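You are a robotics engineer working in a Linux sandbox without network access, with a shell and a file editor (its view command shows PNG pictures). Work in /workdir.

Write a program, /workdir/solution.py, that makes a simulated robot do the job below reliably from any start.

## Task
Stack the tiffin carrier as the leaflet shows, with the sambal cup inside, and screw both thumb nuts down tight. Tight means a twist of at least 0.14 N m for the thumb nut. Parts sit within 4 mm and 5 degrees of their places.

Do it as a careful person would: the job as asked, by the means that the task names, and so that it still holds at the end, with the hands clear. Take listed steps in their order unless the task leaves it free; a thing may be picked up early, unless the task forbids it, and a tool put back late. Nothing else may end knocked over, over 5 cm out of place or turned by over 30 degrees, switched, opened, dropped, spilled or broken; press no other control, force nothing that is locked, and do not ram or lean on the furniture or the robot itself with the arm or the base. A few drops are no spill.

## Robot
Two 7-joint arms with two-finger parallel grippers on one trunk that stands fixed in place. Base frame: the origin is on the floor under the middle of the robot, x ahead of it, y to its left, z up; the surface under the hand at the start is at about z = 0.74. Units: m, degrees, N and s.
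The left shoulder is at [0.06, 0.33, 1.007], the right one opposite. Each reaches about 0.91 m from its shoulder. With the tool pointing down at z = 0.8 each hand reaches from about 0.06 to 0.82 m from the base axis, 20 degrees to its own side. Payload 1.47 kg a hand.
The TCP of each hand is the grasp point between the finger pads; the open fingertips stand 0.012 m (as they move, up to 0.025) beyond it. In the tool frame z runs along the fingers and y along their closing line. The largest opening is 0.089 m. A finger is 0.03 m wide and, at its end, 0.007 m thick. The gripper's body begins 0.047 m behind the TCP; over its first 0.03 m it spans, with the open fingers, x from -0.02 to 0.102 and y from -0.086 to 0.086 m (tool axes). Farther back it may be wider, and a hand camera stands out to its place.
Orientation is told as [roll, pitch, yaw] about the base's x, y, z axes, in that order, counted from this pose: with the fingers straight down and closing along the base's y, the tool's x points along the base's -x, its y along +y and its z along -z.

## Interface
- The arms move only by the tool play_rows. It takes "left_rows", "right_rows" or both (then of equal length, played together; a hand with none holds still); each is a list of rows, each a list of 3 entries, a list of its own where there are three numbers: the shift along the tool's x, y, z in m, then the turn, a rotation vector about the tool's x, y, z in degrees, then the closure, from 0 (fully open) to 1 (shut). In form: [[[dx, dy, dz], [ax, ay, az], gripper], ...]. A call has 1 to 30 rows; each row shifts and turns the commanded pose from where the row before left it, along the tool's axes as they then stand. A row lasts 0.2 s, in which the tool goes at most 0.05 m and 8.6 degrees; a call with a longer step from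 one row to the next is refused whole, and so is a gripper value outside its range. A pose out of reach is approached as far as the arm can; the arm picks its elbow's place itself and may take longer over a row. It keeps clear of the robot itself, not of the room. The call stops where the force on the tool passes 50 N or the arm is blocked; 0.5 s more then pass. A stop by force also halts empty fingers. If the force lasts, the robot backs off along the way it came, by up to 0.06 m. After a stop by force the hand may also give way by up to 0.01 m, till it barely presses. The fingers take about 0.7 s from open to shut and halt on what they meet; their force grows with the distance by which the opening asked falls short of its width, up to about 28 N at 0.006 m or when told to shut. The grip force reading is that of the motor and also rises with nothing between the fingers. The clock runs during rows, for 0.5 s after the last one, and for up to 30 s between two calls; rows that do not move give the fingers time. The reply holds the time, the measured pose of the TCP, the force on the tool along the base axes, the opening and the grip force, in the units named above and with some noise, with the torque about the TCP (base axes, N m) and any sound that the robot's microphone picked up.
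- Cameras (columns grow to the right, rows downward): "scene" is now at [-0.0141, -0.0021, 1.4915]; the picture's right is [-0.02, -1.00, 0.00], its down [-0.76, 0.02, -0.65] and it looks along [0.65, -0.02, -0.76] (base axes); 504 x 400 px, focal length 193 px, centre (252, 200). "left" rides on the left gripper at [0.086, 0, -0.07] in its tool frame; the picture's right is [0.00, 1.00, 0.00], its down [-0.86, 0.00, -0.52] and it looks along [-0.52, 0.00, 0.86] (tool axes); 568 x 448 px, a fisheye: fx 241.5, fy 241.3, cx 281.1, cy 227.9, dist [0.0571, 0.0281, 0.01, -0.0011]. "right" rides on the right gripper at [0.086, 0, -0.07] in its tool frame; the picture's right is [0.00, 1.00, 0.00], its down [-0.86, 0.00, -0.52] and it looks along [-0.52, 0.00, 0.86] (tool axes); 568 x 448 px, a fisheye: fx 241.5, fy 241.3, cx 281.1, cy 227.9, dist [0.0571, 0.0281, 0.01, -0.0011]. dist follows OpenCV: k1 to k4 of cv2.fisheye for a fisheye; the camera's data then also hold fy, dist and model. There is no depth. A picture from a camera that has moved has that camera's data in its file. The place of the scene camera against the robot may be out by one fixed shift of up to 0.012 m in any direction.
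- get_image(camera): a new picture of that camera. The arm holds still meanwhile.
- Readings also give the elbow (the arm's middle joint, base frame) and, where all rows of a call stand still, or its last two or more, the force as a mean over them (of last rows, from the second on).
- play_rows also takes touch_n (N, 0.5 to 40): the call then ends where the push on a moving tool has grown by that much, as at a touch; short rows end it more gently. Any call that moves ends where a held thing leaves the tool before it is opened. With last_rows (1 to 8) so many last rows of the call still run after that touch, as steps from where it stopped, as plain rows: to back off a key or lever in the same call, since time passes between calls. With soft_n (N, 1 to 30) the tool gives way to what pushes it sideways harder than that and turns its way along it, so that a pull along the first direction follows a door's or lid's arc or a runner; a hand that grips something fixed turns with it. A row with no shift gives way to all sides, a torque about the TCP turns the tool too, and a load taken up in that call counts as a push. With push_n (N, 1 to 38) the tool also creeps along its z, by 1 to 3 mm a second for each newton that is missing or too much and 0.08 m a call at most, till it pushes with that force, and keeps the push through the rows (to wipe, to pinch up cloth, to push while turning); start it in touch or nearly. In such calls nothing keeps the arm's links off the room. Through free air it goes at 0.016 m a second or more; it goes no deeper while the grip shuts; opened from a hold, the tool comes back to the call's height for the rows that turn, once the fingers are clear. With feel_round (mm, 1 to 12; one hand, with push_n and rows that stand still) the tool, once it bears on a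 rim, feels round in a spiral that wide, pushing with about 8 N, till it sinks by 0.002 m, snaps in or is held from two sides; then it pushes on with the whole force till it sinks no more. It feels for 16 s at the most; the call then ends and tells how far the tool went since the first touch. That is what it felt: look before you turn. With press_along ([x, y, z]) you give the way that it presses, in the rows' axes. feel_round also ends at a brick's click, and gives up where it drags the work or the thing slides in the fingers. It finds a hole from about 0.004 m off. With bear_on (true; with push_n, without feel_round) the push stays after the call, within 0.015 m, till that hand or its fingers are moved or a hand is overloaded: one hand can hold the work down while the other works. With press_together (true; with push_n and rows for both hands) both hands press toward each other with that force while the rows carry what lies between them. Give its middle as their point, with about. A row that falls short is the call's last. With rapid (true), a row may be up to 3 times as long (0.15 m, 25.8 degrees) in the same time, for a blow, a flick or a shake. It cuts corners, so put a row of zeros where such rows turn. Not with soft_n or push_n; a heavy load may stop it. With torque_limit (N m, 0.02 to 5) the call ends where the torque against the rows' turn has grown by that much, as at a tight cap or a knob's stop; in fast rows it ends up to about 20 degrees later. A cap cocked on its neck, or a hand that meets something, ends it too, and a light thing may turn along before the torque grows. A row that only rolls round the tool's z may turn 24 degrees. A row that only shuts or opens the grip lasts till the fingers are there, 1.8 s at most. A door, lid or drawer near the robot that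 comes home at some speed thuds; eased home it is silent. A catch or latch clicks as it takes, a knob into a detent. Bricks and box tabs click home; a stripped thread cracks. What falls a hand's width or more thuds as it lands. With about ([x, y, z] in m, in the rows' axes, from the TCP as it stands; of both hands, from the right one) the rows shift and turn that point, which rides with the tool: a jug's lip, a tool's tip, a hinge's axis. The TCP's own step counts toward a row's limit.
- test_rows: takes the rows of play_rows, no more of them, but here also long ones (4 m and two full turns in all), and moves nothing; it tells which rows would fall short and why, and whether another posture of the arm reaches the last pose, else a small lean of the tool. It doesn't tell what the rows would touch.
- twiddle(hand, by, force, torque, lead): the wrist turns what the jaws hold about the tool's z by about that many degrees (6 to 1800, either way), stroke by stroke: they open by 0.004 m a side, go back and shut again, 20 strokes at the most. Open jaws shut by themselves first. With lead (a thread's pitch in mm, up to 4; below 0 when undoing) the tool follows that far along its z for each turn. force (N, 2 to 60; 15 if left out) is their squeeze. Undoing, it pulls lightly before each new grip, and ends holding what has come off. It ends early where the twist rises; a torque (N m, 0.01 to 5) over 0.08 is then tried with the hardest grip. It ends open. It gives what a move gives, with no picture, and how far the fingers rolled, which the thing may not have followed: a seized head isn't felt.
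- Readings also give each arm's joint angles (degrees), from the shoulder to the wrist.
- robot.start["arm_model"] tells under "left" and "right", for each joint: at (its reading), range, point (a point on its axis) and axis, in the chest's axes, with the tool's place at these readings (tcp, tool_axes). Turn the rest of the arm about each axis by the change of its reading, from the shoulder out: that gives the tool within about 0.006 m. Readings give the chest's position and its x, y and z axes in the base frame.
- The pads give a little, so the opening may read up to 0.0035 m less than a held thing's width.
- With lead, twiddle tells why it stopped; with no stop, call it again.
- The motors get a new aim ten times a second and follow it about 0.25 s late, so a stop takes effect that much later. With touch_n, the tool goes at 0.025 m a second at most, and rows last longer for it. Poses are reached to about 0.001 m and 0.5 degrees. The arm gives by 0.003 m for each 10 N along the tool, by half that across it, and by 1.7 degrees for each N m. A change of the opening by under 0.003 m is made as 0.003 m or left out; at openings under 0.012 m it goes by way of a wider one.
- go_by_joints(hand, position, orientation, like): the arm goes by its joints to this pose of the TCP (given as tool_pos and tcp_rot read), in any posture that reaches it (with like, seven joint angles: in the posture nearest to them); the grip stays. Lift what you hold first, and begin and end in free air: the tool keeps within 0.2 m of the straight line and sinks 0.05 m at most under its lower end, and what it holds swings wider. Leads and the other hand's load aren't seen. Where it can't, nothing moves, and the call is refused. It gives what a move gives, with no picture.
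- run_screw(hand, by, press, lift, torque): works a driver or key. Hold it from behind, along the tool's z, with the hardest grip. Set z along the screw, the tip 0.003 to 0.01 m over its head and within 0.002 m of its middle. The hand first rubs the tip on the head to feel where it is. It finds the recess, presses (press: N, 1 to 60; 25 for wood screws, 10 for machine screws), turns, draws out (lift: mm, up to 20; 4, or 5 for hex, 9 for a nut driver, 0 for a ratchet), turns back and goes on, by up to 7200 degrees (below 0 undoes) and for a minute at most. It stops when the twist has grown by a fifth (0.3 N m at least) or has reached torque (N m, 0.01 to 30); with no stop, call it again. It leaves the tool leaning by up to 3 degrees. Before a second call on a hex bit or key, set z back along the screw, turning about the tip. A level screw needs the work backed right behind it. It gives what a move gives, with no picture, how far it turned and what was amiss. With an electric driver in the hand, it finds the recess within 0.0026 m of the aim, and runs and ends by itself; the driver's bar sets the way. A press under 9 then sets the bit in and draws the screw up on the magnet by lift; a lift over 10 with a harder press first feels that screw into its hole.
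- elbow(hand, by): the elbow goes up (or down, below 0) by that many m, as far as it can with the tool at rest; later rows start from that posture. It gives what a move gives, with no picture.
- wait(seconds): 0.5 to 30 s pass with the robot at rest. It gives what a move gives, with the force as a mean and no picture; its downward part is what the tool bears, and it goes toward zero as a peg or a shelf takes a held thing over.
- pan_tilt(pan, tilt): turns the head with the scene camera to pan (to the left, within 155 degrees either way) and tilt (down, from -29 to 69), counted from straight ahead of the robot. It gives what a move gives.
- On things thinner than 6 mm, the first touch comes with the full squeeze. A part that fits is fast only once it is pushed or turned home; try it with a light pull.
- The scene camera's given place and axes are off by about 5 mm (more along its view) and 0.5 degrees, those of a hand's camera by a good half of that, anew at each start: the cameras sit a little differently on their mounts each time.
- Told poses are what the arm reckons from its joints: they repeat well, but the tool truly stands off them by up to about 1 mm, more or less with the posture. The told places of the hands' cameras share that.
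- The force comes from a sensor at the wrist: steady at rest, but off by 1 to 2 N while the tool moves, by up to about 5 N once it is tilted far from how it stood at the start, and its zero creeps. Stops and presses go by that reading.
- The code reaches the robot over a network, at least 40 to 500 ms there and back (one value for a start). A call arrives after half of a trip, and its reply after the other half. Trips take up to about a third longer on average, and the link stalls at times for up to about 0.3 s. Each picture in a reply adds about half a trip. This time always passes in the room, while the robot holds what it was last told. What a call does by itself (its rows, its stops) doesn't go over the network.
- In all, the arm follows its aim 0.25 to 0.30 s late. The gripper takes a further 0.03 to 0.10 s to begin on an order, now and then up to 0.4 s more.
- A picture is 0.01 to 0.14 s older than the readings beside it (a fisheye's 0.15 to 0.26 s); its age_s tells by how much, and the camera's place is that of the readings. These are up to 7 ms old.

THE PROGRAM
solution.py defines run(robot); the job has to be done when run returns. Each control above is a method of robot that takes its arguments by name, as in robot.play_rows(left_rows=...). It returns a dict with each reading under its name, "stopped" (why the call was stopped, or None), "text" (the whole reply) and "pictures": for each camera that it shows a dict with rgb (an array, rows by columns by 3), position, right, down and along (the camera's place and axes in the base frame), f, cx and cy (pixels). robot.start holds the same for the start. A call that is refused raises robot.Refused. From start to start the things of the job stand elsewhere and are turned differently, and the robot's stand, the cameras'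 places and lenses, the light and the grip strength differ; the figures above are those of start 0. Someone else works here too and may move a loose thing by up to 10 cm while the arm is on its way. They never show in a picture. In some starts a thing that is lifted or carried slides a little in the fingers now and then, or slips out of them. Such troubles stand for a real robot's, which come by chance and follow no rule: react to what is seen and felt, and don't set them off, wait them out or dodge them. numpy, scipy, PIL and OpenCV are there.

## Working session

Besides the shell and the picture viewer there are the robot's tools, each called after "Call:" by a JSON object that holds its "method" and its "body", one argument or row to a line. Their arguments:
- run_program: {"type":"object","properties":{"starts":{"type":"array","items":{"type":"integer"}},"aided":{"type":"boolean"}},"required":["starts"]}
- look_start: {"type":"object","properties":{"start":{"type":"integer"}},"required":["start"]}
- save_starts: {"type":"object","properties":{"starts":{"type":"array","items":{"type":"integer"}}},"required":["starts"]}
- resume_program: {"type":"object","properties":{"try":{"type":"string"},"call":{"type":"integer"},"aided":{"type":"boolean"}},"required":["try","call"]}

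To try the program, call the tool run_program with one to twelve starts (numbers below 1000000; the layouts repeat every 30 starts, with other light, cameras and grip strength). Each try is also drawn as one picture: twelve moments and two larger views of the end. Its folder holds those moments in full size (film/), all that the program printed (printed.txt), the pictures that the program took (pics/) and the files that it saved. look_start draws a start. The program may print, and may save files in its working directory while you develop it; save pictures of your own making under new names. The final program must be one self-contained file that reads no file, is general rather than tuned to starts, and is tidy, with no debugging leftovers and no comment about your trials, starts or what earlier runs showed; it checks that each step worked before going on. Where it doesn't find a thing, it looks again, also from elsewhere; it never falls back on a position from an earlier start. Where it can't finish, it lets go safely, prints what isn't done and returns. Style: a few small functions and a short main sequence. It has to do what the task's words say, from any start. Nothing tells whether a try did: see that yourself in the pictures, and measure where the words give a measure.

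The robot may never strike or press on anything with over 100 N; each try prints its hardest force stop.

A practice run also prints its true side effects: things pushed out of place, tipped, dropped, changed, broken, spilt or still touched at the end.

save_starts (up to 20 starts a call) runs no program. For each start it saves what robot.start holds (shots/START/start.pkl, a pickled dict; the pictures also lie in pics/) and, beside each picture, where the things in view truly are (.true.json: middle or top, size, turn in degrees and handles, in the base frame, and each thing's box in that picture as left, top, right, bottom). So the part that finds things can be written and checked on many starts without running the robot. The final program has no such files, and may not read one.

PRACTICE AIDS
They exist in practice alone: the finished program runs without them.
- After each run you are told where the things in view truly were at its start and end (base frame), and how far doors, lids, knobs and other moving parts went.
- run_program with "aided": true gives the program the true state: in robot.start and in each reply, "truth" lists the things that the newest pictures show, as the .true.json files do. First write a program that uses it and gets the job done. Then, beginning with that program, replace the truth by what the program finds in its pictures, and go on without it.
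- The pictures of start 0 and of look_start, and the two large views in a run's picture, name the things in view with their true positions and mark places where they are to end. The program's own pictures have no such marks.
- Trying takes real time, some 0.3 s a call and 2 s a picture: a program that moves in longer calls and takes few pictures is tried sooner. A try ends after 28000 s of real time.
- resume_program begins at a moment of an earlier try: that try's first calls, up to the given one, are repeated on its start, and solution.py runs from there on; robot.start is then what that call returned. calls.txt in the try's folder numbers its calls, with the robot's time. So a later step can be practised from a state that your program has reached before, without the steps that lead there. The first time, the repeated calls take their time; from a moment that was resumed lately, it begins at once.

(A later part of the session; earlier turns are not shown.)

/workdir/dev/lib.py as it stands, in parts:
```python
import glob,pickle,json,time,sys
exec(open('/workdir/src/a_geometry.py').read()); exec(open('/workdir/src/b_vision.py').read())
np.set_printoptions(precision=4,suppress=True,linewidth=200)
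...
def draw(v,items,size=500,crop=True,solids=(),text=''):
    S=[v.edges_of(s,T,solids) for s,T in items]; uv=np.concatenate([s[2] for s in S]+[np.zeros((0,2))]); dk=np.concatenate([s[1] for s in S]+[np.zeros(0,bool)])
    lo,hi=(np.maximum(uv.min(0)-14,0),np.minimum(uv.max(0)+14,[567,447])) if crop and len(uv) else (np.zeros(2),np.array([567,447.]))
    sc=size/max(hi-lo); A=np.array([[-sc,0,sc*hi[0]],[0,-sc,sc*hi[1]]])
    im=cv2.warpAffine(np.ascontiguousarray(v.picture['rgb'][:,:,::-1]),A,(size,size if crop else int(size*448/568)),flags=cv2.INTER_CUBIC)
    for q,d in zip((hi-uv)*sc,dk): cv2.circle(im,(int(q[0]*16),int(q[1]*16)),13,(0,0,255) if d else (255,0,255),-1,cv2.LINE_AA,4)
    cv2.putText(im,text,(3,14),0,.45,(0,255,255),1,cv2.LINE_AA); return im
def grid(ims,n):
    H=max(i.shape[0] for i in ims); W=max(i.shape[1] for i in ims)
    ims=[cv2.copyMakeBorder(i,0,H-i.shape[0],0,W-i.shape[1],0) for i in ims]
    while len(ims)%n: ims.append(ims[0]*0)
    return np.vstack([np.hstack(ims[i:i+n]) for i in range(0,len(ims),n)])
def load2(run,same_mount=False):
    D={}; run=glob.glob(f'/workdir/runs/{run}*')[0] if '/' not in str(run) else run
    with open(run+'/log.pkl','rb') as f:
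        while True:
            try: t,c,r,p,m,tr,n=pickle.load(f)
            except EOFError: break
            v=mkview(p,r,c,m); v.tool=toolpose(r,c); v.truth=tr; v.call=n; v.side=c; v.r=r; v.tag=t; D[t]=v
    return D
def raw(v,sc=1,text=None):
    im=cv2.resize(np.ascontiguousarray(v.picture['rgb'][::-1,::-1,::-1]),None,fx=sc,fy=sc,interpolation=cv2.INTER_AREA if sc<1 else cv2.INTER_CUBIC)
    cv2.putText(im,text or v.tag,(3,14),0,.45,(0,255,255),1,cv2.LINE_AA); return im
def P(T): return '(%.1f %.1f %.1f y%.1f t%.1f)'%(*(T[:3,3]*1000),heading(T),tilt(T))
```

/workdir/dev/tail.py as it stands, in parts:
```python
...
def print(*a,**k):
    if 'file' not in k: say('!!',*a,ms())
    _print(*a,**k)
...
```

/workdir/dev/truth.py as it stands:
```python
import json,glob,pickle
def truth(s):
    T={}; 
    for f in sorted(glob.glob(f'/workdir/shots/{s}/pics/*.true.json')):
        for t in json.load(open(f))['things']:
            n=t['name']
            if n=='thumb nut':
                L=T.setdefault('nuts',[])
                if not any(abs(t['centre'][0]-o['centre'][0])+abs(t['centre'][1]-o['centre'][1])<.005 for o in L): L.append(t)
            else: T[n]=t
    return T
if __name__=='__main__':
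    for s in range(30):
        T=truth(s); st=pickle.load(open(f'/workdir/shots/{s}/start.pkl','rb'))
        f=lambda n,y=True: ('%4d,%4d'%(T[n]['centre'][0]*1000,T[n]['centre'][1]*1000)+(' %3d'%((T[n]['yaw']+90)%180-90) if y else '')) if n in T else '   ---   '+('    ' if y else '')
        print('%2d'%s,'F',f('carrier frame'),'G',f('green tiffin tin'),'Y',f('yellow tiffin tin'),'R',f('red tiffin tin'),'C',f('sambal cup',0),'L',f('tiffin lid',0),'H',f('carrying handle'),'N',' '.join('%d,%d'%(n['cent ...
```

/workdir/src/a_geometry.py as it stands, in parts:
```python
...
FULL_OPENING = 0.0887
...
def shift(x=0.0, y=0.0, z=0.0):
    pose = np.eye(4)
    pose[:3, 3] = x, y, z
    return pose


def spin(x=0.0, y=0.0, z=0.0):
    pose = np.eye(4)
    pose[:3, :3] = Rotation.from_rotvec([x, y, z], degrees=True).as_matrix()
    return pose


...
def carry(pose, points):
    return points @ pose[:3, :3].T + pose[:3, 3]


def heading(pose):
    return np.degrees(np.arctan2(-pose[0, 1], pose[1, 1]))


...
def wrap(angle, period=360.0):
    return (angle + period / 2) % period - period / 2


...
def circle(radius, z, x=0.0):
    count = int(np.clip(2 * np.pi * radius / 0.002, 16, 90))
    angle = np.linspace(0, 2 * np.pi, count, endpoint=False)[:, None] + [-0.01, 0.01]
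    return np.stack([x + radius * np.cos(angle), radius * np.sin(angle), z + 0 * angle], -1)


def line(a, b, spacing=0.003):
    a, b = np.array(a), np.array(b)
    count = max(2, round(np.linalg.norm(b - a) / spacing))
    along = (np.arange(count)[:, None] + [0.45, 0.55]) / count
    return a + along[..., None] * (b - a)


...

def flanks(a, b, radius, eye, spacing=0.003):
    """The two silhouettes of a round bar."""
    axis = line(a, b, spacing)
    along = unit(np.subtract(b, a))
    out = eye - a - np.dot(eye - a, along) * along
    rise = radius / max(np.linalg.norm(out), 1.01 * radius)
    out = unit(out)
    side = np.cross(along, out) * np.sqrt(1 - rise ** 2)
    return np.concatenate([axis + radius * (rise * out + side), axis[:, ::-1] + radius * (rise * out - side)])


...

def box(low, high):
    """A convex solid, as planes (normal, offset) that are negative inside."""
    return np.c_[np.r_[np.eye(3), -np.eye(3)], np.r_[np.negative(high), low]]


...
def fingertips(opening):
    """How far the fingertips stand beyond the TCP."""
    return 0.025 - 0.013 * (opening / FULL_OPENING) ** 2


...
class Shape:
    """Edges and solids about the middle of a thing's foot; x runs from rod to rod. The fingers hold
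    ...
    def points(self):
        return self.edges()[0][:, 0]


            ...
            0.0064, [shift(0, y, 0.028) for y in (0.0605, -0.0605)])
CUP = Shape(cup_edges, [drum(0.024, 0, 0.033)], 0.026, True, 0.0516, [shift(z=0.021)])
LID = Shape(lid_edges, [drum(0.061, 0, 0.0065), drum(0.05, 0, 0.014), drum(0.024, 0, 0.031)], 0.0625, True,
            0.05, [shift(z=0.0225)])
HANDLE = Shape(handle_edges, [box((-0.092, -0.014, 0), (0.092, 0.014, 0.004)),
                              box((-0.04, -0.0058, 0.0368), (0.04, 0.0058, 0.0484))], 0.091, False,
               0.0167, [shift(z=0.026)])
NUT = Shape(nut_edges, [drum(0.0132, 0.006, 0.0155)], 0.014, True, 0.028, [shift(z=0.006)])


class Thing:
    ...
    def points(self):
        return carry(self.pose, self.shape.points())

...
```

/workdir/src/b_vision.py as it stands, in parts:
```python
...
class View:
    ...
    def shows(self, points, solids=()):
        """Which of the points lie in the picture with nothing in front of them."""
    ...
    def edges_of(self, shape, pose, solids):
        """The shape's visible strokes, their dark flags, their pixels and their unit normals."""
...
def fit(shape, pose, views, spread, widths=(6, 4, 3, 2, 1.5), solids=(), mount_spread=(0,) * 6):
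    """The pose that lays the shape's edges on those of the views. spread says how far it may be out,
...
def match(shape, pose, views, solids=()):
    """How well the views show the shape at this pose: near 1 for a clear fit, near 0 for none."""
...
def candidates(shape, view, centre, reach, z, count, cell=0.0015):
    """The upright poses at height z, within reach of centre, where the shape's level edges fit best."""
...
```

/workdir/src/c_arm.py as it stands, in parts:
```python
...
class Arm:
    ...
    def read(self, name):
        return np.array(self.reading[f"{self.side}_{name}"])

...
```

View /workdir/runs/013_start2/film.png

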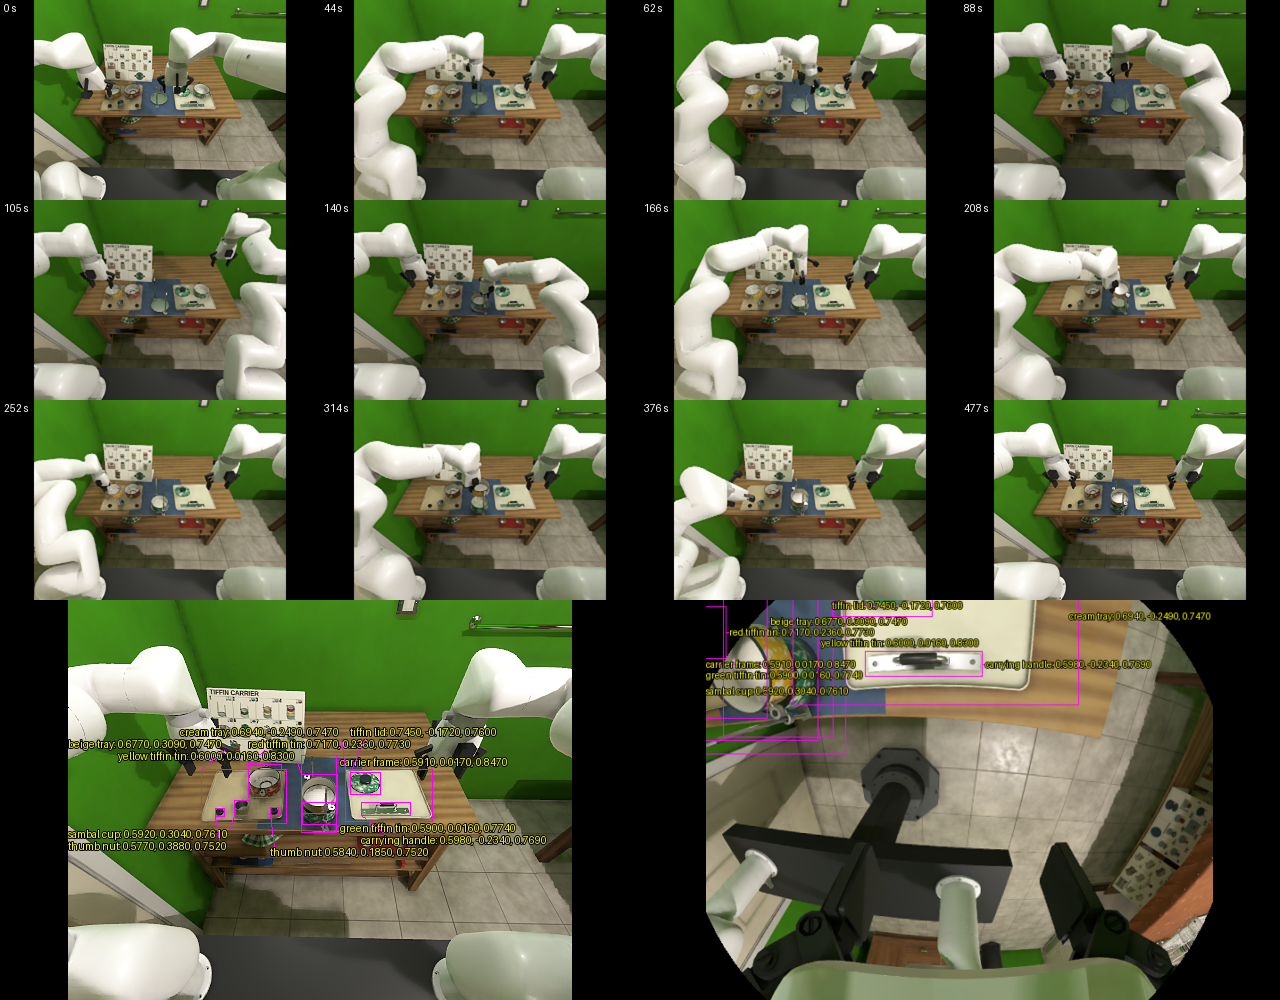

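```bash
cd /workdir/dev; grep "found" ../runs/013_start28/dev.txt; grep -v "^      |" ../runs/013_start2/trace.txt | sed -n '115,131p;172,181p' | cut -c1-215; python3 - <<'EOF'
from lib import *
from truth import truth
T=truth(2); print(T['beige tray'],T['cream tray'])
D=load2('013_start2')
for k in ('22hand','23hand','24hand','30hand'):
    v=D[k]; print(k,P(v.tool),[(t['name'][:6],t['centre'],t['yaw'],t.get('tilt'),t['foot_top_z']) for t in v.truth if t['name'][:3] in('yel','car') and 'handle' not in t['name']])
ims=[raw(D[k],.85) for k in ('22hand','23hand','24hand','30hand')]
ims+=[raw(load2('013_start21')['63take'],.85),raw(load2('013_start6')['73take'],.85)]
cv2.imwrite('../view/a.png',grid(ims,3))
EOF
```

```text
#11  found frame (563.2 -116.2 742.9 y100.6 t0.0) err(3.2 0.8 2.9 y0.6)
#11  found green tin (628.6 -473.1 740.3 y1.8 t0.0) err(1.6 -0.1 -3.7 y-0.2)
#11  found yellow tin (616.6 245.8 747.6 y0.2 t0.0) err(1.6 0.8 3.6 y0.2)
#11  found red tin (620.4 91.0 737.7 y-0.2 t0.0) err(5.4 -4.0 -6.3 y-0.2)
#11  found sambal cup (497.0 171.0 742.7 y-0.0 t0.0) err(2.0 1.0 -1.3 y0.0)
#11  found lid (648.2 -329.9 740.4 y-0.0 t0.0) err(2.2 -0.9 -3.6 y0.0)
#11  found handle (869.2 -61.7 742.2 y5.9 t0.0) err(371.2 328.3 -1.8 y-86.1)
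#11  found first thumb nut (504.5 33.1 741.2 y-0.0 t0.0) err(6.5 -4.9 -2.8 y0.0)
#11  found second thumb nut (646.0 339.4 741.9 y-0.0 t0.0) err(2.0 1.4 1.9 y0.0)
115 play_rows l n=1 {} t=182.6 p=[0.704, 0.4458, 0.7956] r=[0.2, -0.1, -176.4] F=[-0.7, -0.1, -0.5] T=[0.01, -0.1, -0.01] o=0.0064 g=27.6 J=[-15.2, 47.5, 7.2, 76.3, -6.1, 56.8, -3.4] e=[0.3041, 0.3899, 1.1671] 
116 play_rows l n=1 {} t=184.3 p=[0.703, 0.4451, 0.8245] r=[0.2, -0.2, -176.4] F=[-1.1, 0.1, -2.1] T=[0.08, -0.15, 0.01] o=0.0064 g=28.3 J=[-15.2, 45.0, 7.3, 75.6, -5.7, 60.0, -3.6] e=[0.2971, 0.3879, 1.1772] 
117 wait l n=0 {'seconds': 0.5} t=185.4 p=[0.703, 0.4454, 0.825] r=[0.3, -0.2, -176.4] F=[-0.3, -0.3, -1.6] T=[0.15, -0.06, -0.01] o=0.0064 g=27.6 J=[-15.3, 44.9, 7.3, 75.6, -5.6, 60.0, -3.6] e=[0.297, 0.388, 1.178]
118 get_image {'camera': 'left'}
119 play_rows l n=5 {} t=188.1 p=[0.7034, 0.4455, 1.0253] r=[0.3, -0.1, -176.4] F=[-0.5, -0.1, -2.0] T=[0.12, -0.07, -0.02] o=0.0061 g=27.5 J=[-13.5, 43.0, 7.1, 45.6, -4.6, 91.8, -4.8] e=[0.2929, 0.379, 1.1859] 
120 play_rows l n=11 {} t=191.1 p=[0.5655, 0.0652, 1.0253] r=[0.3, 0.0, -149.9] F=[-0.8, -0.1, -2.0] T=[0.08, -0.09, -0.02] o=0.0061 g=27.1 J=[16.1, 18.9, 14.2, 83.8, -4.5, 77.6, 60.7] e=[0.194, 0.278, 1.268] 
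121 play_rows l n=2 {} t=192.1 p=[0.5652, 0.0644, 0.9803] r=[0.5, 0.1, -149.3] F=[-0.4, -0.3, -1.0] T=[0.13, -0.02, 0.0] o=0.0061 g=27.2 J=[16.1, 19.3, 13.9, 90.5, -4.6, 70.3, 61.4] e=[0.1959, 0.2779, 1.2669] 
122 wait l n=0 {'seconds': 0.5} t=193.2 p=[0.5653, 0.0645, 0.9795] r=[0.4, 0.0, -149.3] F=[-0.4, -0.3, -1.7] T=[0.13, -0.01, 0.0] o=0.0061 g=27.2 J=[16.0, 19.4, 13.9, 90.6, -4.6, 70.3, 61.4] e=[0.1959, 0.2779, 1.266
123 get_image {'camera': 'left'}
124 play_rows l n=1 {} t=194.5 p=[0.5642, 0.0647, 0.9761] r=[1.0, 0.2, -147.8] F=[-0.4, 0.1, -1.9] T=[0.07, -0.02, -0.01] o=0.0061 g=27.9 J=[16.1, 18.7, 13.7, 92.1, -4.4, 68.8, 62.8] e=[0.1928, 0.279, 1.2681] 
125 wait l n=0 {'seconds': 0.5} t=195.7 p=[0.5642, 0.0647, 0.976] r=[0.9, 0.2, -147.8] F=[-0.5, -0.2, -1.9] T=[0.11, -0.03, -0.01] o=0.0061 g=27.3 J=[16.0, 18.8, 13.7, 92.1, -4.4, 68.8, 62.8] e=[0.1928, 0.279, 1.268
126 play_rows l n=1 {} t=197.3 p=[0.5653, 0.0646, 0.9774] r=[0.6, -0.2, -147.8] F=[-0.5, -0.3, -2.0] T=[0.12, -0.04, -0.01] o=0.0061 g=27.6 J=[16.1, 19.4, 13.7, 90.9, -4.3, 69.9, 62.6] e=[0.1959, 0.2777, 1.266] 
127 play_rows l n=26 {'touch_n': 4} t=198.8 p=[0.5657, 0.0647, 0.9669] r=[1.0, -0.3, -147.9] F=[-0.7, 0.2, -0.3] T=[0.06, -0.1, 0.0] o=0.0061 g=27.3 J=[15.9, 19.5, 13.7, 92.5, -4.1, 67.9, 62.4] e=[0.1971, 0.2781, 1.
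128 play_rows l n=5 {'push_n': 6, 'feel_round': 4, 'press_along': [0.005235963831419701, -0.017452167204014265, 0.9998339894915754]} t=207.9 p=[0.5644, 0.0611, 0.9394] r=[5.0, 7.8, -146.7] F=[-1.3, -0.4, -0.1] T=[0.
129 play_rows l n=19 {'touch_n': 4} t=209.2 p=[0.565, 0.0611, 0.9377] r=[5.2, 7.9, -146.6] F=[-0.4, 0.0, -1.4] T=[0.07, 0.0, -0.01] o=0.0061 g=27.6 J=[18.3, 15.4, 12.4, 105.1, -10.2, 52.0, 68.8] e=[0.177, 0.279, 1.2
130 play_rows l n=1 {} t=210.8 p=[0.5654, 0.0612, 0.9754] r=[5.3, 7.6, -146.6] F=[-0.6, -0.3, -1.8] T=[0.13, -0.04, 0.0] o=0.0061 g=27.6 J=[18.1, 13.5, 12.7, 101.2, -8.7, 57.7, 67.4] e=[0.1691, 0.282, 1.2799] 
131 wait l n=0 {'seconds': 0.5} t=212.0 p=[0.5654, 0.0613, 0.9752] r=[5.3, 7.6, -146.6] F=[-0.7, -0.3, -1.9] T=[0.12, -0.05, 0.0] o=0.0061 g=27.5 J=[18.1, 13.5, 12.7, 101.2, -8.7, 57.7, 67.4] e=[0.1691, 0.282, 1.279
172 play_rows l n=2 {} t=292.4 p=[0.5623, 0.0665, 0.9805] r=[0.5, 0.5, -154.0] F=[0.2, -0.6, -1.5] T=[0.16, 0.09, 0.0] o=0.0064 g=27.9 J=[13.9, 18.5, 16.4, 92.0, -5.6, 69.7, 57.4] e=[0.193, 0.282, 1.2689] 
173 wait l n=0 {'seconds': 0.5} t=293.5 p=[0.5622, 0.0667, 0.9803] r=[0.4, 0.5, -154.0] F=[-0.2, -0.5, -1.8] T=[0.18, 0.01, 0.0] o=0.0064 g=27.9 J=[13.9, 18.5, 16.3, 92.0, -5.6, 69.7, 57.4] e=[0.193, 0.282, 1.2689] 
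174 get_image {'camera': 'left'}
175 play_rows l n=1 {} t=294.6 p=[0.5623, 0.0675, 0.9701] r=[0.6, 0.4, -153.7] F=[-0.1, -1.2, -1.2] T=[0.24, 0.04, -0.01] o=0.0064 g=28.1 J=[13.8, 18.7, 16.2, 93.4, -5.5, 68.1, 57.5] e=[0.194, 0.282, 1.268] 
176 wait l n=0 {'seconds': 0.5} t=295.7 p=[0.5625, 0.068, 0.9698] r=[0.6, 0.1, -153.5] F=[-0.1, -0.8, -1.6] T=[0.23, 0.03, -0.01] o=0.0064 g=27.8 J=[13.7, 18.8, 16.2, 93.3, -5.3, 68.2, 57.5] e=[0.1951, 0.2822, 1.267
177 play_rows l n=1 {} t=296.6 p=[0.5626, 0.0662, 0.9698] r=[0.4, 0.1, -154.0] F=[-0.4, -0.8, -1.8] T=[0.2, -0.03, -0.01] o=0.0064 g=27.9 J=[13.9, 19.1, 16.3, 92.8, -5.5, 68.5, 57.3] e=[0.1961, 0.2811, 1.2671] 
178 play_rows l n=26 {'touch_n': 4} t=298.2 p=[0.5628, 0.0658, 0.9611] r=[0.9, 0.3, -154.2] F=[0.1, -1.8, -1.2] T=[0.2, -0.16, -0.07] o=0.0064 g=27.9 J=[13.8, 19.1, 16.2, 94.4, -5.4, 66.5, 57.0] e=[0.196, 0.2819, 1.
179 play_rows l n=5 {'push_n': 6, 'feel_round': 4, 'press_along': [-0.005235963831419457, -0.015707101999801375, 0.9998629264201787]} t=305.5 p=[0.5643, 0.0649, 0.9415] r=[5.2, -7.2, -154.6] F=[0.4, 0.0, 0.8] T=[-0.
180 play_rows l n=20 {'touch_n': 4} t=306.7 p=[0.5644, 0.0644, 0.9394] r=[5.4, -7.2, -154.6] F=[0.4, 0.6, -1.7] T=[0.15, -0.02, 0.09] o=0.0064 g=27.7 J=[9.8, 21.5, 17.3, 94.9, 3.0, 64.7, 50.5] e=[0.209, 0.288, 1.261
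181 play_rows l n=1 {} t=307.7 p=[0.5637, 0.0646, 0.9708] r=[5.3, -6.9, -154.6] F=[-0.5, -0.4, -1.4] T=[0.15, -0.05, 0.0] o=0.0064 g=28.1 J=[10.0, 20.0, 17.3, 91.8, 3.0, 69.1, 51.0] e=[0.203, 0.289, 1.265] 
{'name': 'beige tray', 'centre': [0.677, 0.309, 0.747], 'size': [0.3, 0.27, 0.014], 'yaw': -87.0, 'tilt': 0, 'foot_top_z': [0.74, 0.754], 'box': [132, 169, 218, 223]} {'name': 'cream tray', 'centre': [0.694, -0.249, 0.747], 'size': [0.3, 0.27, 0.014], 'yaw': -87.0, 'tilt': 0, 'foot_top_z': [0.74, 0.754], 'box': [277, 168, 364, 221]}
22hand (614.7 304.5 824.8 y-179.6 t0.2) [('carrie', [0.572, -0.073, 0.847], -136.0, 0, [0.74, 0.953]), ('yellow', [0.615, 0.246, 0.803], 1.0, 0, [0.773, 0.832])]
23hand (529.0 -30.4 979.8 y-136.7 t0.3) [('carrie', [0.572, -0.073, 0.847], -136.0, 0, [0.74, 0.953]), ('yellow', [0.57, -0.073, 0.958], 43.0, 0, [0.928, 0.987])]Traceback (most recent call last):
  File "<stdin>", line 6, in <module>
KeyError: '24hand'
```

View /workdir/view/a.png

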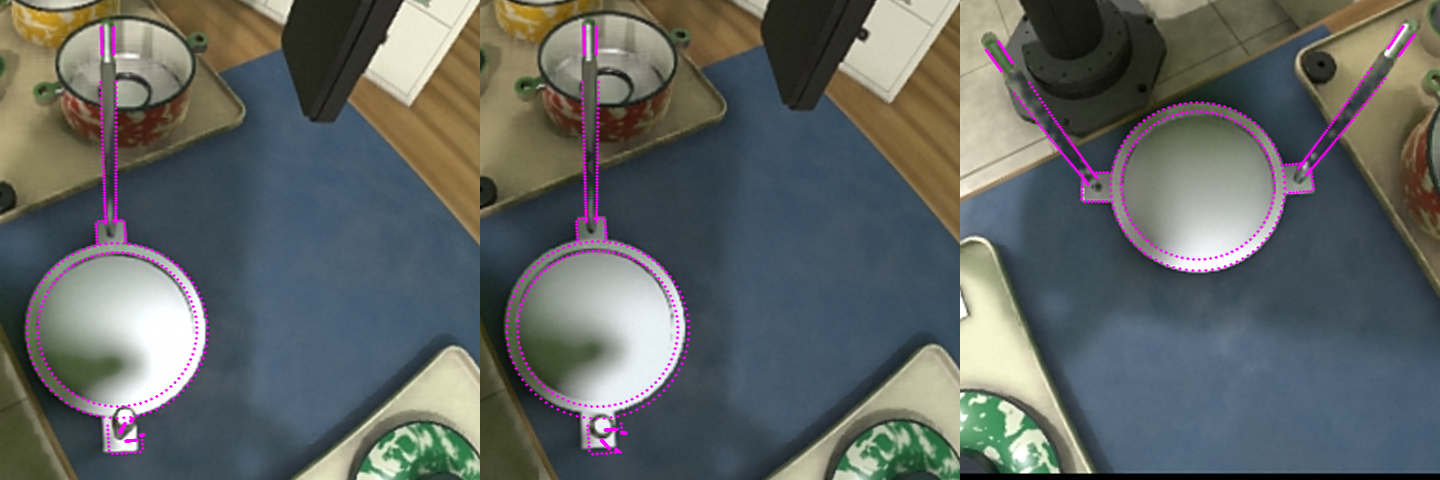

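```bash
cd /workdir/dev; sed -i "s#glob.glob(f'/workdir/runs/{run}\*')\[0\]#sorted(glob.glob(f'/workdir/runs/{run}*'),key=len)[0]#" lib.py; python3 - <<'EOF'
from lib import *
D=load2('013_start2')
for k in ('22hand','23hand','24hand','25insp','29hand','30hand'):
    v=D[k]; print(k,P(v.tool),[(t['name'][:6],t['centre'],t['yaw'],t.get('tilt'),t['foot_top_z']) for t in v.truth if t['name'][:3] in('yel','car') and 'handle' not in t['name']])
ims=[raw(D[k],.85) for k in ('22hand','23hand','24hand','30hand')]
ims+=[raw(load2('013_start21')['63take'],.85),raw(load2('013_start6')['73take'],.85)]
cv2.imwrite('../view/a.png',grid(ims,3))
EOF
```

```text
22hand (703.0 445.4 825.0 y-176.4 t0.4) [('carrie', [0.596, 0.013, 0.847], -149.0, 0, [0.74, 0.953]), ('yellow', [0.707, 0.386, 0.802], 4.0, 0, [0.773, 0.832])]
23hand (565.3 64.5 979.5 y-149.3 t0.4) [('carrie', [0.596, 0.013, 0.847], -149.0, 0, [0.74, 0.953]), ('yellow', [0.595, 0.012, 0.951], 35.0, 0, [0.921, 0.981])]
24hand (565.4 61.3 975.2 y-147.3 t9.3) [('carrie', [0.596, 0.013, 0.847], -150.0, 0, [0.74, 0.953]), ('yellow', [0.602, 0.012, 0.955], 40.0, 18, [0.895, 1.014])]
25insp (596.3 12.5 1010.2 y104.3 t0.1) [('carrie', [0.589, 0.014, 0.847], -160.0, 0, [0.74, 0.953]), ('yellow', [0.708, 0.388, 0.773], 11.0, 0, [0.744, 0.802])]
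29hand (696.7 446.9 825.2 y-168.7 t0.2) [('carrie', [0.589, 0.014, 0.847], -160.0, 0, [0.74, 0.953]), ('yellow', [0.709, 0.389, 0.802], 11.0, 0, [0.773, 0.832])]
30hand (562.2 66.7 980.3 y-154.0 t0.6) [('carrie', [0.589, 0.014, 0.847], -160.0, 0, [0.74, 0.953]), ('yellow', [0.588, 0.013, 0.958], 26.0, 0, [0.928, 0.988])]
```

View /workdir/view/a.png

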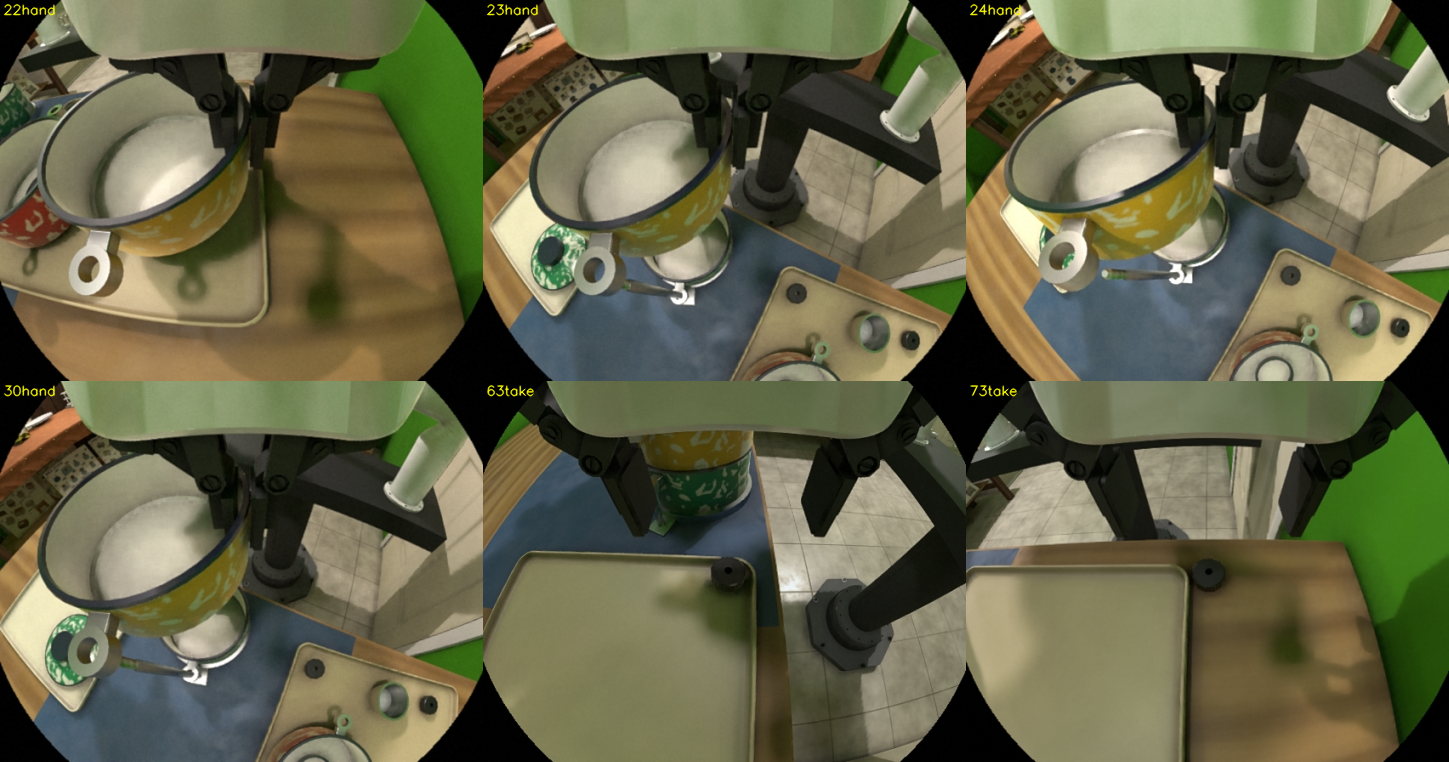

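```bash
cd /workdir/dev; grep -v "^      | left joints\|^      | right joints" ../runs/013_start21/trace.txt | awk '/^(36[2-9]|37[0-2]|38[3-4]) /{p=1;print;next} /^[0-9]/{p=0} p' | sed 's/J=.*e=\[[^]]*\]//' | cut -c1-260; grep -v "^      |" ../runs/013_start6/trace.txt | grep "^41[5-6] " | cut -c1-170; python3 - <<'EOF'
from lib import *
from truth import truth
for s in range(30):
    T=truth(s); t=T.get('beige tray')
    if not t: print(s,'none'); continue
    Ti=np.linalg.inv(shift(*t['centre'])@spin(z=t['yaw'])); o=''
    for n in T['nuts']+[T['sambal cup']]:
        p=carry(Ti,np.array(n['centre'])); o+=' (%4.0f %4.0f z%3.0f)'%(150-abs(p[0])*1e3,135-abs(p[1])*1e3,n['foot_top_z'][0]*1e3-740)
    print(s,t['size'],T.get('cream tray',{}).get('size'),o)
EOF
```

```text
362 wait l n=0 {'seconds': 0.5} t=665.0 p=[0.6028, 0.1482, 0.8129] r=[-0.1, 0.0, -90.1] F=[-0.7, -0.2, 0.0] T=[0.05, -0.09, -0.02] o=0.0519 g=0.1  
363 play_rows l n=9 {'touch_n': 4} t=667.5 p=[0.6027, 0.1474, 0.772] r=[-0.2, 0.0, -89.6] F=[-0.4, 0.1, 0.0] T=[-0.01, -0.05, -0.01] o=0.0519 g=0.1  
364 play_rows l n=1 {} t=668.8 p=[0.6024, 0.1479, 0.7725] r=[-0.2, 0.0, -89.8] F=[-0.3, -0.8, 0.0] T=[-0.05, -0.04, -0.15] o=0.0299 g=25.1  
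365 play_rows l n=1 {} t=669.7 p=[0.602, 0.1485, 0.8009] r=[-0.2, 0.1, -89.7] F=[-0.3, 0.5, -2.4] T=[-0.14, -0.01, -0.08] o=0.0299 g=25.1  
366 wait l n=0 {'seconds': 0.5} t=670.8 p=[0.6029, 0.1478, 0.8018] r=[-0.3, -0.1, -89.6] F=[0.0, 0.7, -2.2] T=[-0.1, 0.01, -0.04] o=0.0299 g=24.8  
367 get_image {'camera': 'left'}
368 play_rows l n=6 {} t=672.5 p=[0.6009, 0.1466, 0.9323] r=[0.0, 0.3, -89.7] F=[-0.3, -0.3, -2.4] T=[0.06, -0.08, -0.07] o=0.0299 g=24.6  stopped in row 4 (left hand): the held thing left the tool; the commanded pose is now the measured one
369 play_rows l n=30 {'touch_n': 4} t=679.2 p=[0.6023, 0.1467, 0.7822] r=[-0.4, 0.3, -89.6] F=[-0.2, 0.1, 0.0] T=[0.0, -0.03, -0.02] o=0.0284 g=25.1  
370 play_rows l n=4 {'touch_n': 4} t=680.5 p=[0.6021, 0.1469, 0.7756] r=[-0.4, 0.3, -89.6] F=[-0.2, 0.2, 0.0] T=[-0.03, -0.02, -0.03] o=0.0273 g=25.5  stopped in row 3 (left hand): the force on the tool changed by as much as was asked; the commanded pose now l
371 play_rows l n=1 {} t=681.6 p=[0.6024, 0.147, 0.7761] r=[-0.4, -0.2, -89.7] F=[0.1, 0.1, 0.5] T=[-0.04, 0.01, -0.02] o=0.0412 g=0.0  
372 play_rows l n=4 {} t=683.2 p=[0.6021, 0.1471, 0.8356] r=[-0.3, -0.2, -89.6] F=[-0.6, 0.3, -0.6] T=[-0.04, -0.09, -0.03] o=0.0412 g=0.0  
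383 wait l n=0 {'seconds': 0.5} t=696.0 p=[0.6025, 0.1472, 0.8126] r=[0.0, 0.0, -60.0] F=[-0.1, 0.2, 0.0] T=[-0.01, -0.02, 0.0] o=0.0516 g=0.0  
384 play_rows l n=9 {'touch_n': 4} t=698.7 p=[0.6032, 0.1465, 0.7768] r=[-0.1, 0.0, -60.0] F=[-0.4, 0.4, 0.6] T=[-0.03, -0.05, -0.01] o=0.0519 g=0.1  stopped in row 9 (left hand): the force on the tool changed by as much as was asked; the commanded pose now li
415 wait l n=0 {'seconds': 0.5} t=756.2 p=[0.5555, 0.3368, 0.8114] r=[-0.1, 0.0, -179.8] F=[0.0, -0.5, -0.5] T=[0.09, 0.0, 0.0] o=0.0521 g=0.1 J=[-9.0, 18.0, 8.4, 122.0, 
416 play_rows l n=9 {'touch_n': 4} t=758.9 p=[0.5557, 0.3374, 0.7762] r=[0.5, -0.2, 179.7] F=[-0.1, -0.4, 0.2] T=[0.12, 0.01, -0.02] o=0.0521 g=0.0 J=[-9.0, 22.5, 8.1, 12
0 [0.3, 0.27, 0.014] [0.3, 0.27, 0.014]  (  66   39 z  4) (  64   40 z  4) ( 149   50 z  4)
1 [0.3, 0.27, 0.014] [0.3, 0.27, 0.014]  (  65   40 z  4) (  65   40 z  4) ( 150   50 z  4)
2 [0.3, 0.27, 0.014] [0.3, 0.27, 0.014]  (  66   39 z  4) (  31   36 z  4) ( 149   50 z  4)
3 [0.3, 0.27, 0.014] [0.3, 0.27, 0.014]  (  64   40 z  4) (  66   40 z  4) ( 150   50 z  4)
4 [0.3, 0.27, 0.014] [0.3, 0.27, 0.014]  (  64   41 z  4) (  66   40 z  4) ( 149   51 z  4)
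5 [0.3, 0.27, 0.014] None  (  64   40 z  4) (  18   47 z  4) ( 150   50 z  4)
6 none
7 [0.3, 0.27, 0.014] [0.3, 0.27, 0.014]  ( -20   20 z  0) (  65   40 z  4) ( 150   50 z  4)
8 none
9 [0.3, 0.27, 0.014] None  (  65   39 z  4) (  51   27 z  4) ( 149   50 z  4)
10 [0.3, 0.27, 0.014] [0.3, 0.27, 0.014]  (  65   41 z  4) (  65   40 z  4) ( 150   50 z  4)
11 [0.3, 0.27, 0.014] None  ( -17   94 z  0) (  65   40 z  4) ( 149   50 z  4)
12 [0.3, 0.27, 0.014] None  ( -19   -3 z  0) (  17   21 z  4) ( 150   50 z  4)
13 [0.3, 0.27, 0.014] [0.3, 0.27, 0.014]  (  65   40 z  4) (  65   39 z  4) ( 150   50 z  4)
14 [0.3, 0.27, 0.014] None  (  65   40 z  4) (  65   40 z  4) ( 150   50 z  4)
15 [0.3, 0.27, 0.014] [0.3, 0.27, 0.014]  ( -32   84 z  0) (  64   40 z  4) ( 149   50 z  4)
16 [0.3, 0.27, 0.014] [0.3, 0.27, 0.014]  (  65   39 z  4) (  34   47 z  4) ( 150   50 z  4)
17 [0.3, 0.27, 0.014] None  (  66   39 z  4) (  18   17 z  4) ( 150   50 z  4)
18 [0.3, 0.27, 0.014] None  (  65   41 z  4) (  65   40 z  4) ( 150   50 z  4)
19 [0.3, 0.27, 0.014] [0.3, 0.27, 0.014]  (  65   39 z  4) (  65   39 z  4) ( 149   50 z  4)
20 none
21 none
22 [0.3, 0.27, 0.014] None  (  65   40 z  4) (  64   40 z  4) ( 149   50 z  4)
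23 [0.3, 0.27, 0.014] None  (  65   40 z  4) (  65   39 z  4) ( 150   50 z  4)
24 [0.3, 0.27, 0.014] [0.3, 0.27, 0.014]  ( -19   84 z  0) (  23   38 z  4) ( 150   50 z  4)
25 [0.3, 0.27, 0.014] [0.3, 0.27, 0.014]  (  65   41 z  4) (  29   25 z  4) ( 150   50 z  4)
26 [0.3, 0.27, 0.014] [0.3, 0.27, 0.014]  (  65   40 z  4) (  28   37 z  4) ( 149   50 z  4)
27 [0.3, 0.27, 0.014] [0.3, 0.27, 0.014]  ( -27  114 z  0) (  31   43 z  4) ( 149   50 z  4)
28 [0.3, 0.27, 0.014] [0.3, 0.27, 0.014]  ( -18   71 z  0) (  18   53 z  4) ( 150   50 z  4)
29 [0.3, 0.27, 0.014] None  (  66   40 z  4) (  43   38 z  4) ( 150   50 z  4)
```

```bash
cd /workdir/dev; cat > t13.py <<'EOF'
from lib import *
def rr(a,b,r,z):
    e=[]
    for s in (1,-1):
        e+=[line((s*(a-r),s*b,z),(-s*(a-r),s*b,z),.006),line((s*a,-s*(b-r),z),(s*a,s*(b-r),z),.006)]
    c=circle(r,z); c=c+np.sign(c.mean(1,keepdims=True))*[a-r,b-r,0]
    return np.concatenate(e+[c])
TR=Shape(lambda eye:([],[rr(.15,.135,.015,.014),rr(.146,.131,.011,.014),rr(.146,.131,.011,.004)]),[],.2,False,0,[])
ims=[]
for run,k in (('013_start21','63take'),('013_start6','73take'),('013_start2','21take')):
    v=load2(run)[k]; t=[t for t in v.truth if t['name']=='beige tray']
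    if not t: continue
    t=t[0]; p=shift(*t['centre'][:2],.74)@spin(z=t['yaw'])
    pts,_,uv,_=v.edges_of(TR,p,())
    c=uv[np.argmin(np.linalg.norm(uv-[281,228],axis=1))] if 'start2' != run[4:] else uv[np.argmin(np.linalg.norm(uv-[281,60],axis=1))]
    sc=5; A=np.array([[-sc,0,sc*(c[0]+48)],[0,-sc,sc*(c[1]+48)]])
    im=cv2.warpAffine(np.ascontiguousarray(v.picture['rgb'][:,:,::-1]),A,(480,480),flags=cv2.INTER_CUBIC)
    for q in (c+48-uv)*sc: cv2.circle(im,(int(q[0]),int(q[1])),1,(0,0,255),-1)
    ims.append(im)
cv2.imwrite('../view/a.png',grid(ims,3))
EOF
python3 t13.py
```

```text
(no output)
```

View /workdir/view/a.png

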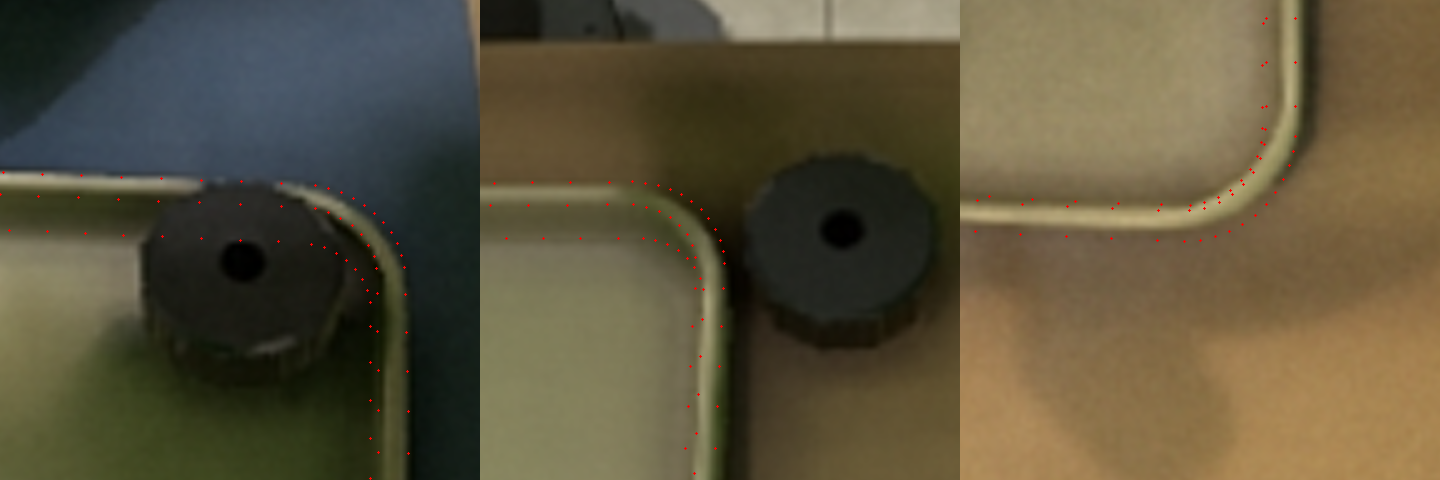

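```bash
cd /workdir && python3 - <<'EOF'
s=open('src/a_geometry.py').read()
s=s.replace("return 0.025 - 0.013 * (opening / FULL_OPENING) ** 2","return 0.055 * np.sqrt(1 - (opening / 0.11 - 0.155) ** 2) - 0.030")
s=s.replace('''def flanks(''','''def rounded(half_x, half_y, radius, z):
    """A rectangle with round corners."""
    x, y, corners = half_x - radius, half_y - radius, circle(radius, z)[1::3]
    sides = [line((s * x, s * half_y, z), (-s * x, s * half_y, z), 0.005) for s in (1, -1)]
    sides += [line((s * half_x, -s * y, z), (s * half_x, s * y, z), 0.005) for s in (1, -1)]
    return np.concatenate(sides + [corners + np.sign(corners[:, :1]) * [x, y, 0]])


def flanks(''')
s=s.replace('''def box(low''','''def tray_edges(eye):
    return [rounded(0.150, 0.135, 0.017, 0.013)[:, ::-1], rounded(0.147, 0.132, 0.014, 0.013)], []


def box(low''')
s=s.replace("0.0516, [shift(z=0.021)])","0.0516, [shift(z=0.020)])").replace("0.05, [shift(z=0.0225)])","0.0497, [shift(z=0.021)])")
s=s.replace("True, 0.028, [shift(z=0.006)])\n","True, 0.028, [shift(z=0.005)])\nTRAY = Shape(tray_edges, [], 0.2, False, 0, [])\n")
open('src/a_geometry.py','w').write(s)
EOF
cd dev; cat > t14.py <<'EOF'
from lib import *
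from truth import truth
ims=[]
for run in ('011_start1','012_start6','012_start21','013_start28','013_start2'):
    D=load2(run)
    for k in ('0search','1search'):
        v=D[k]; sg=1 if v.side=='left' else -1; t0=time.time(); o=[]
        for p in candidates(TRAY,v,np.array([.62,.2*sg]),.33,.742,4):
            p=fit(TRAY,p,[v],[.004,.004,.002,0,0,3]); m=match(TRAY,p,[v]); ins=v.shows(carry(p,TRAY.points())).mean()
            T=[t for t in v.truth if 'tray' in t['name']]; t=min(T,key=lambda t:np.hypot(*(t['centre'][:2]-p[:2,3]))) if T else None
            o.append('%.2f in%.1f '%(m,ins)+(str(np.r_[(p[:2,3]-t['centre'][:2])*1e3,wrap(heading(p)-t['yaw'],180)].round()) if t else P(p)))
        print(run,k,o,'%.1fs'%(time.time()-t0))
D=load2('013_start28')
for k in ('0search','1search'):
    v=D[k]; sg=1 if v.side=='left' else -1; it=[]
    for p in candidates(HANDLE,v,np.array([.62,.2*sg]),.33,.742,7):
        p=fit(HANDLE,p,[v],[.004,.004,.002,0,0,3]); m=match(HANDLE,p,[v]); print(k,P(p),round(m,2),v.shows(carry(p,HANDLE.points())).mean().round(2))
        if m>.4: it.append((HANDLE,p))
    ims.append(draw(v,it,700,crop=False))
cv2.imwrite('../view/a.png',grid(ims,2))
EOF
python3 t14.py
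```

```text
011_start1 0search ['0.46 in1.0 [ 8.  3. -0.]', '0.24 in1.0 [-26.   2.  -0.]', '0.25 in1.0 [-38. 281.  86.]', '0.25 in1.0 [ 69. 281.  86.]'] 2.0s
011_start1 1search ['0.69 in0.9 [-3.  0.  0.]', '0.35 in1.0 [ -13. -284.  -90.]', '0.21 in1.0 [ 58. 283.  86.]', '0.18 in1.0 [ 155. -166.   86.]'] 1.9s
012_start6 0search ['0.73 in1.0 [ 4. -1.  0.]', '0.33 in1.0 [-36.  -2.  -1.]', '0.34 in1.0 [  3. 162.   0.]', '0.35 in1.0 [ -17. -280.   90.]'] 1.8s
012_start6 1search ['0.55 in1.0 [ 1. -3. -0.]', '0.31 in1.0 [-20. 279. -90.]', '0.31 in0.9 [-40.  -3.  -0.]', '0.25 in1.0 [26. -3. -0.]'] 2.0s
012_start21 0search ['0.75 in1.0 [ 4.  0. -0.]', '0.36 in1.0 [-26.   6.   4.]', '0.30 in1.0 [-11. 169. -87.]', '0.25 in1.0 [  9. 156.   3.]'] 2.1s
012_start21 1search ['0.74 in1.0 [ 0.  2. -0.]', '0.35 in1.0 [-44.   2.  -0.]', '0.31 in1.0 [-22. 293. -90.]', '0.30 in1.0 [  -0. -173.   -0.]'] 1.4s
013_start28 0search ['0.65 in1.0 [2. 1. 0.]', '0.27 in1.0 [ -14. -282.   90.]', '0.30 in0.9 [-33.   1.   1.]', '0.20 in1.0 [-19.  17. -90.]'] 2.2s
013_start28 1search ['0.67 in0.9 [ 3. -2.  0.]', '0.30 in0.9 [-25. 284.  88.]', '0.28 in0.8 [-44.  -3.  -0.]', '0.19 in1.0 [ 66. 284.  89.]'] 1.5s
013_start2 0search ['0.76 in1.0 [4. 0. 1.]', '0.25 in1.0 [ -1. 167.  -3.]', '0.28 in1.0 [ -13. -279.   88.]', '0.24 in0.9 [-17. 181.  87.]'] 2.1s
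013_start2 1search ['0.83 in1.0 [ 2. -2. -0.]', '0.35 in1.0 [ -17. -278.   89.]', '0.36 in1.0 [-34.  -4.  -1.]', '0.30 in1.0 [51.  0. -0.]'] 1.4s
0search (816.5 380.8 741.8 y29.6 t0.0) 0.24 1.0
0search (834.2 388.6 742.9 y29.1 t0.0) 0.29 1.0
0search (936.9 408.1 742.0 y20.5 t0.0) 0.24 1.0
0search (736.8 182.4 741.4 y90.4 t0.0) 0.29 1.0
0search (898.2 388.6 743.1 y17.3 t0.0) 0.2 1.0
0search (731.8 231.4 742.7 y93.8 t0.0) 0.26 1.0
0search (949.7 272.3 741.0 y11.8 t0.0) 0.33 1.0
1search (869.2 -61.7 742.2 y5.9 t0.0) 0.44 1.0
1search (437.9 116.4 742.2 y89.6 t0.0) 0.23 1.0
1search (901.4 -59.7 742.2 y17.0 t0.0) 0.42 0.91
1search (395.5 126.3 742.2 y112.4 t0.0) 0.28 1.0
1search (421.3 112.2 741.8 y102.0 t0.0) 0.2 1.0
1search (765.5 -410.3 741.9 y90.7 t0.0) 0.29 1.0
1search (735.2 128.3 741.6 y89.8 t0.0) 0.25 1.0
```

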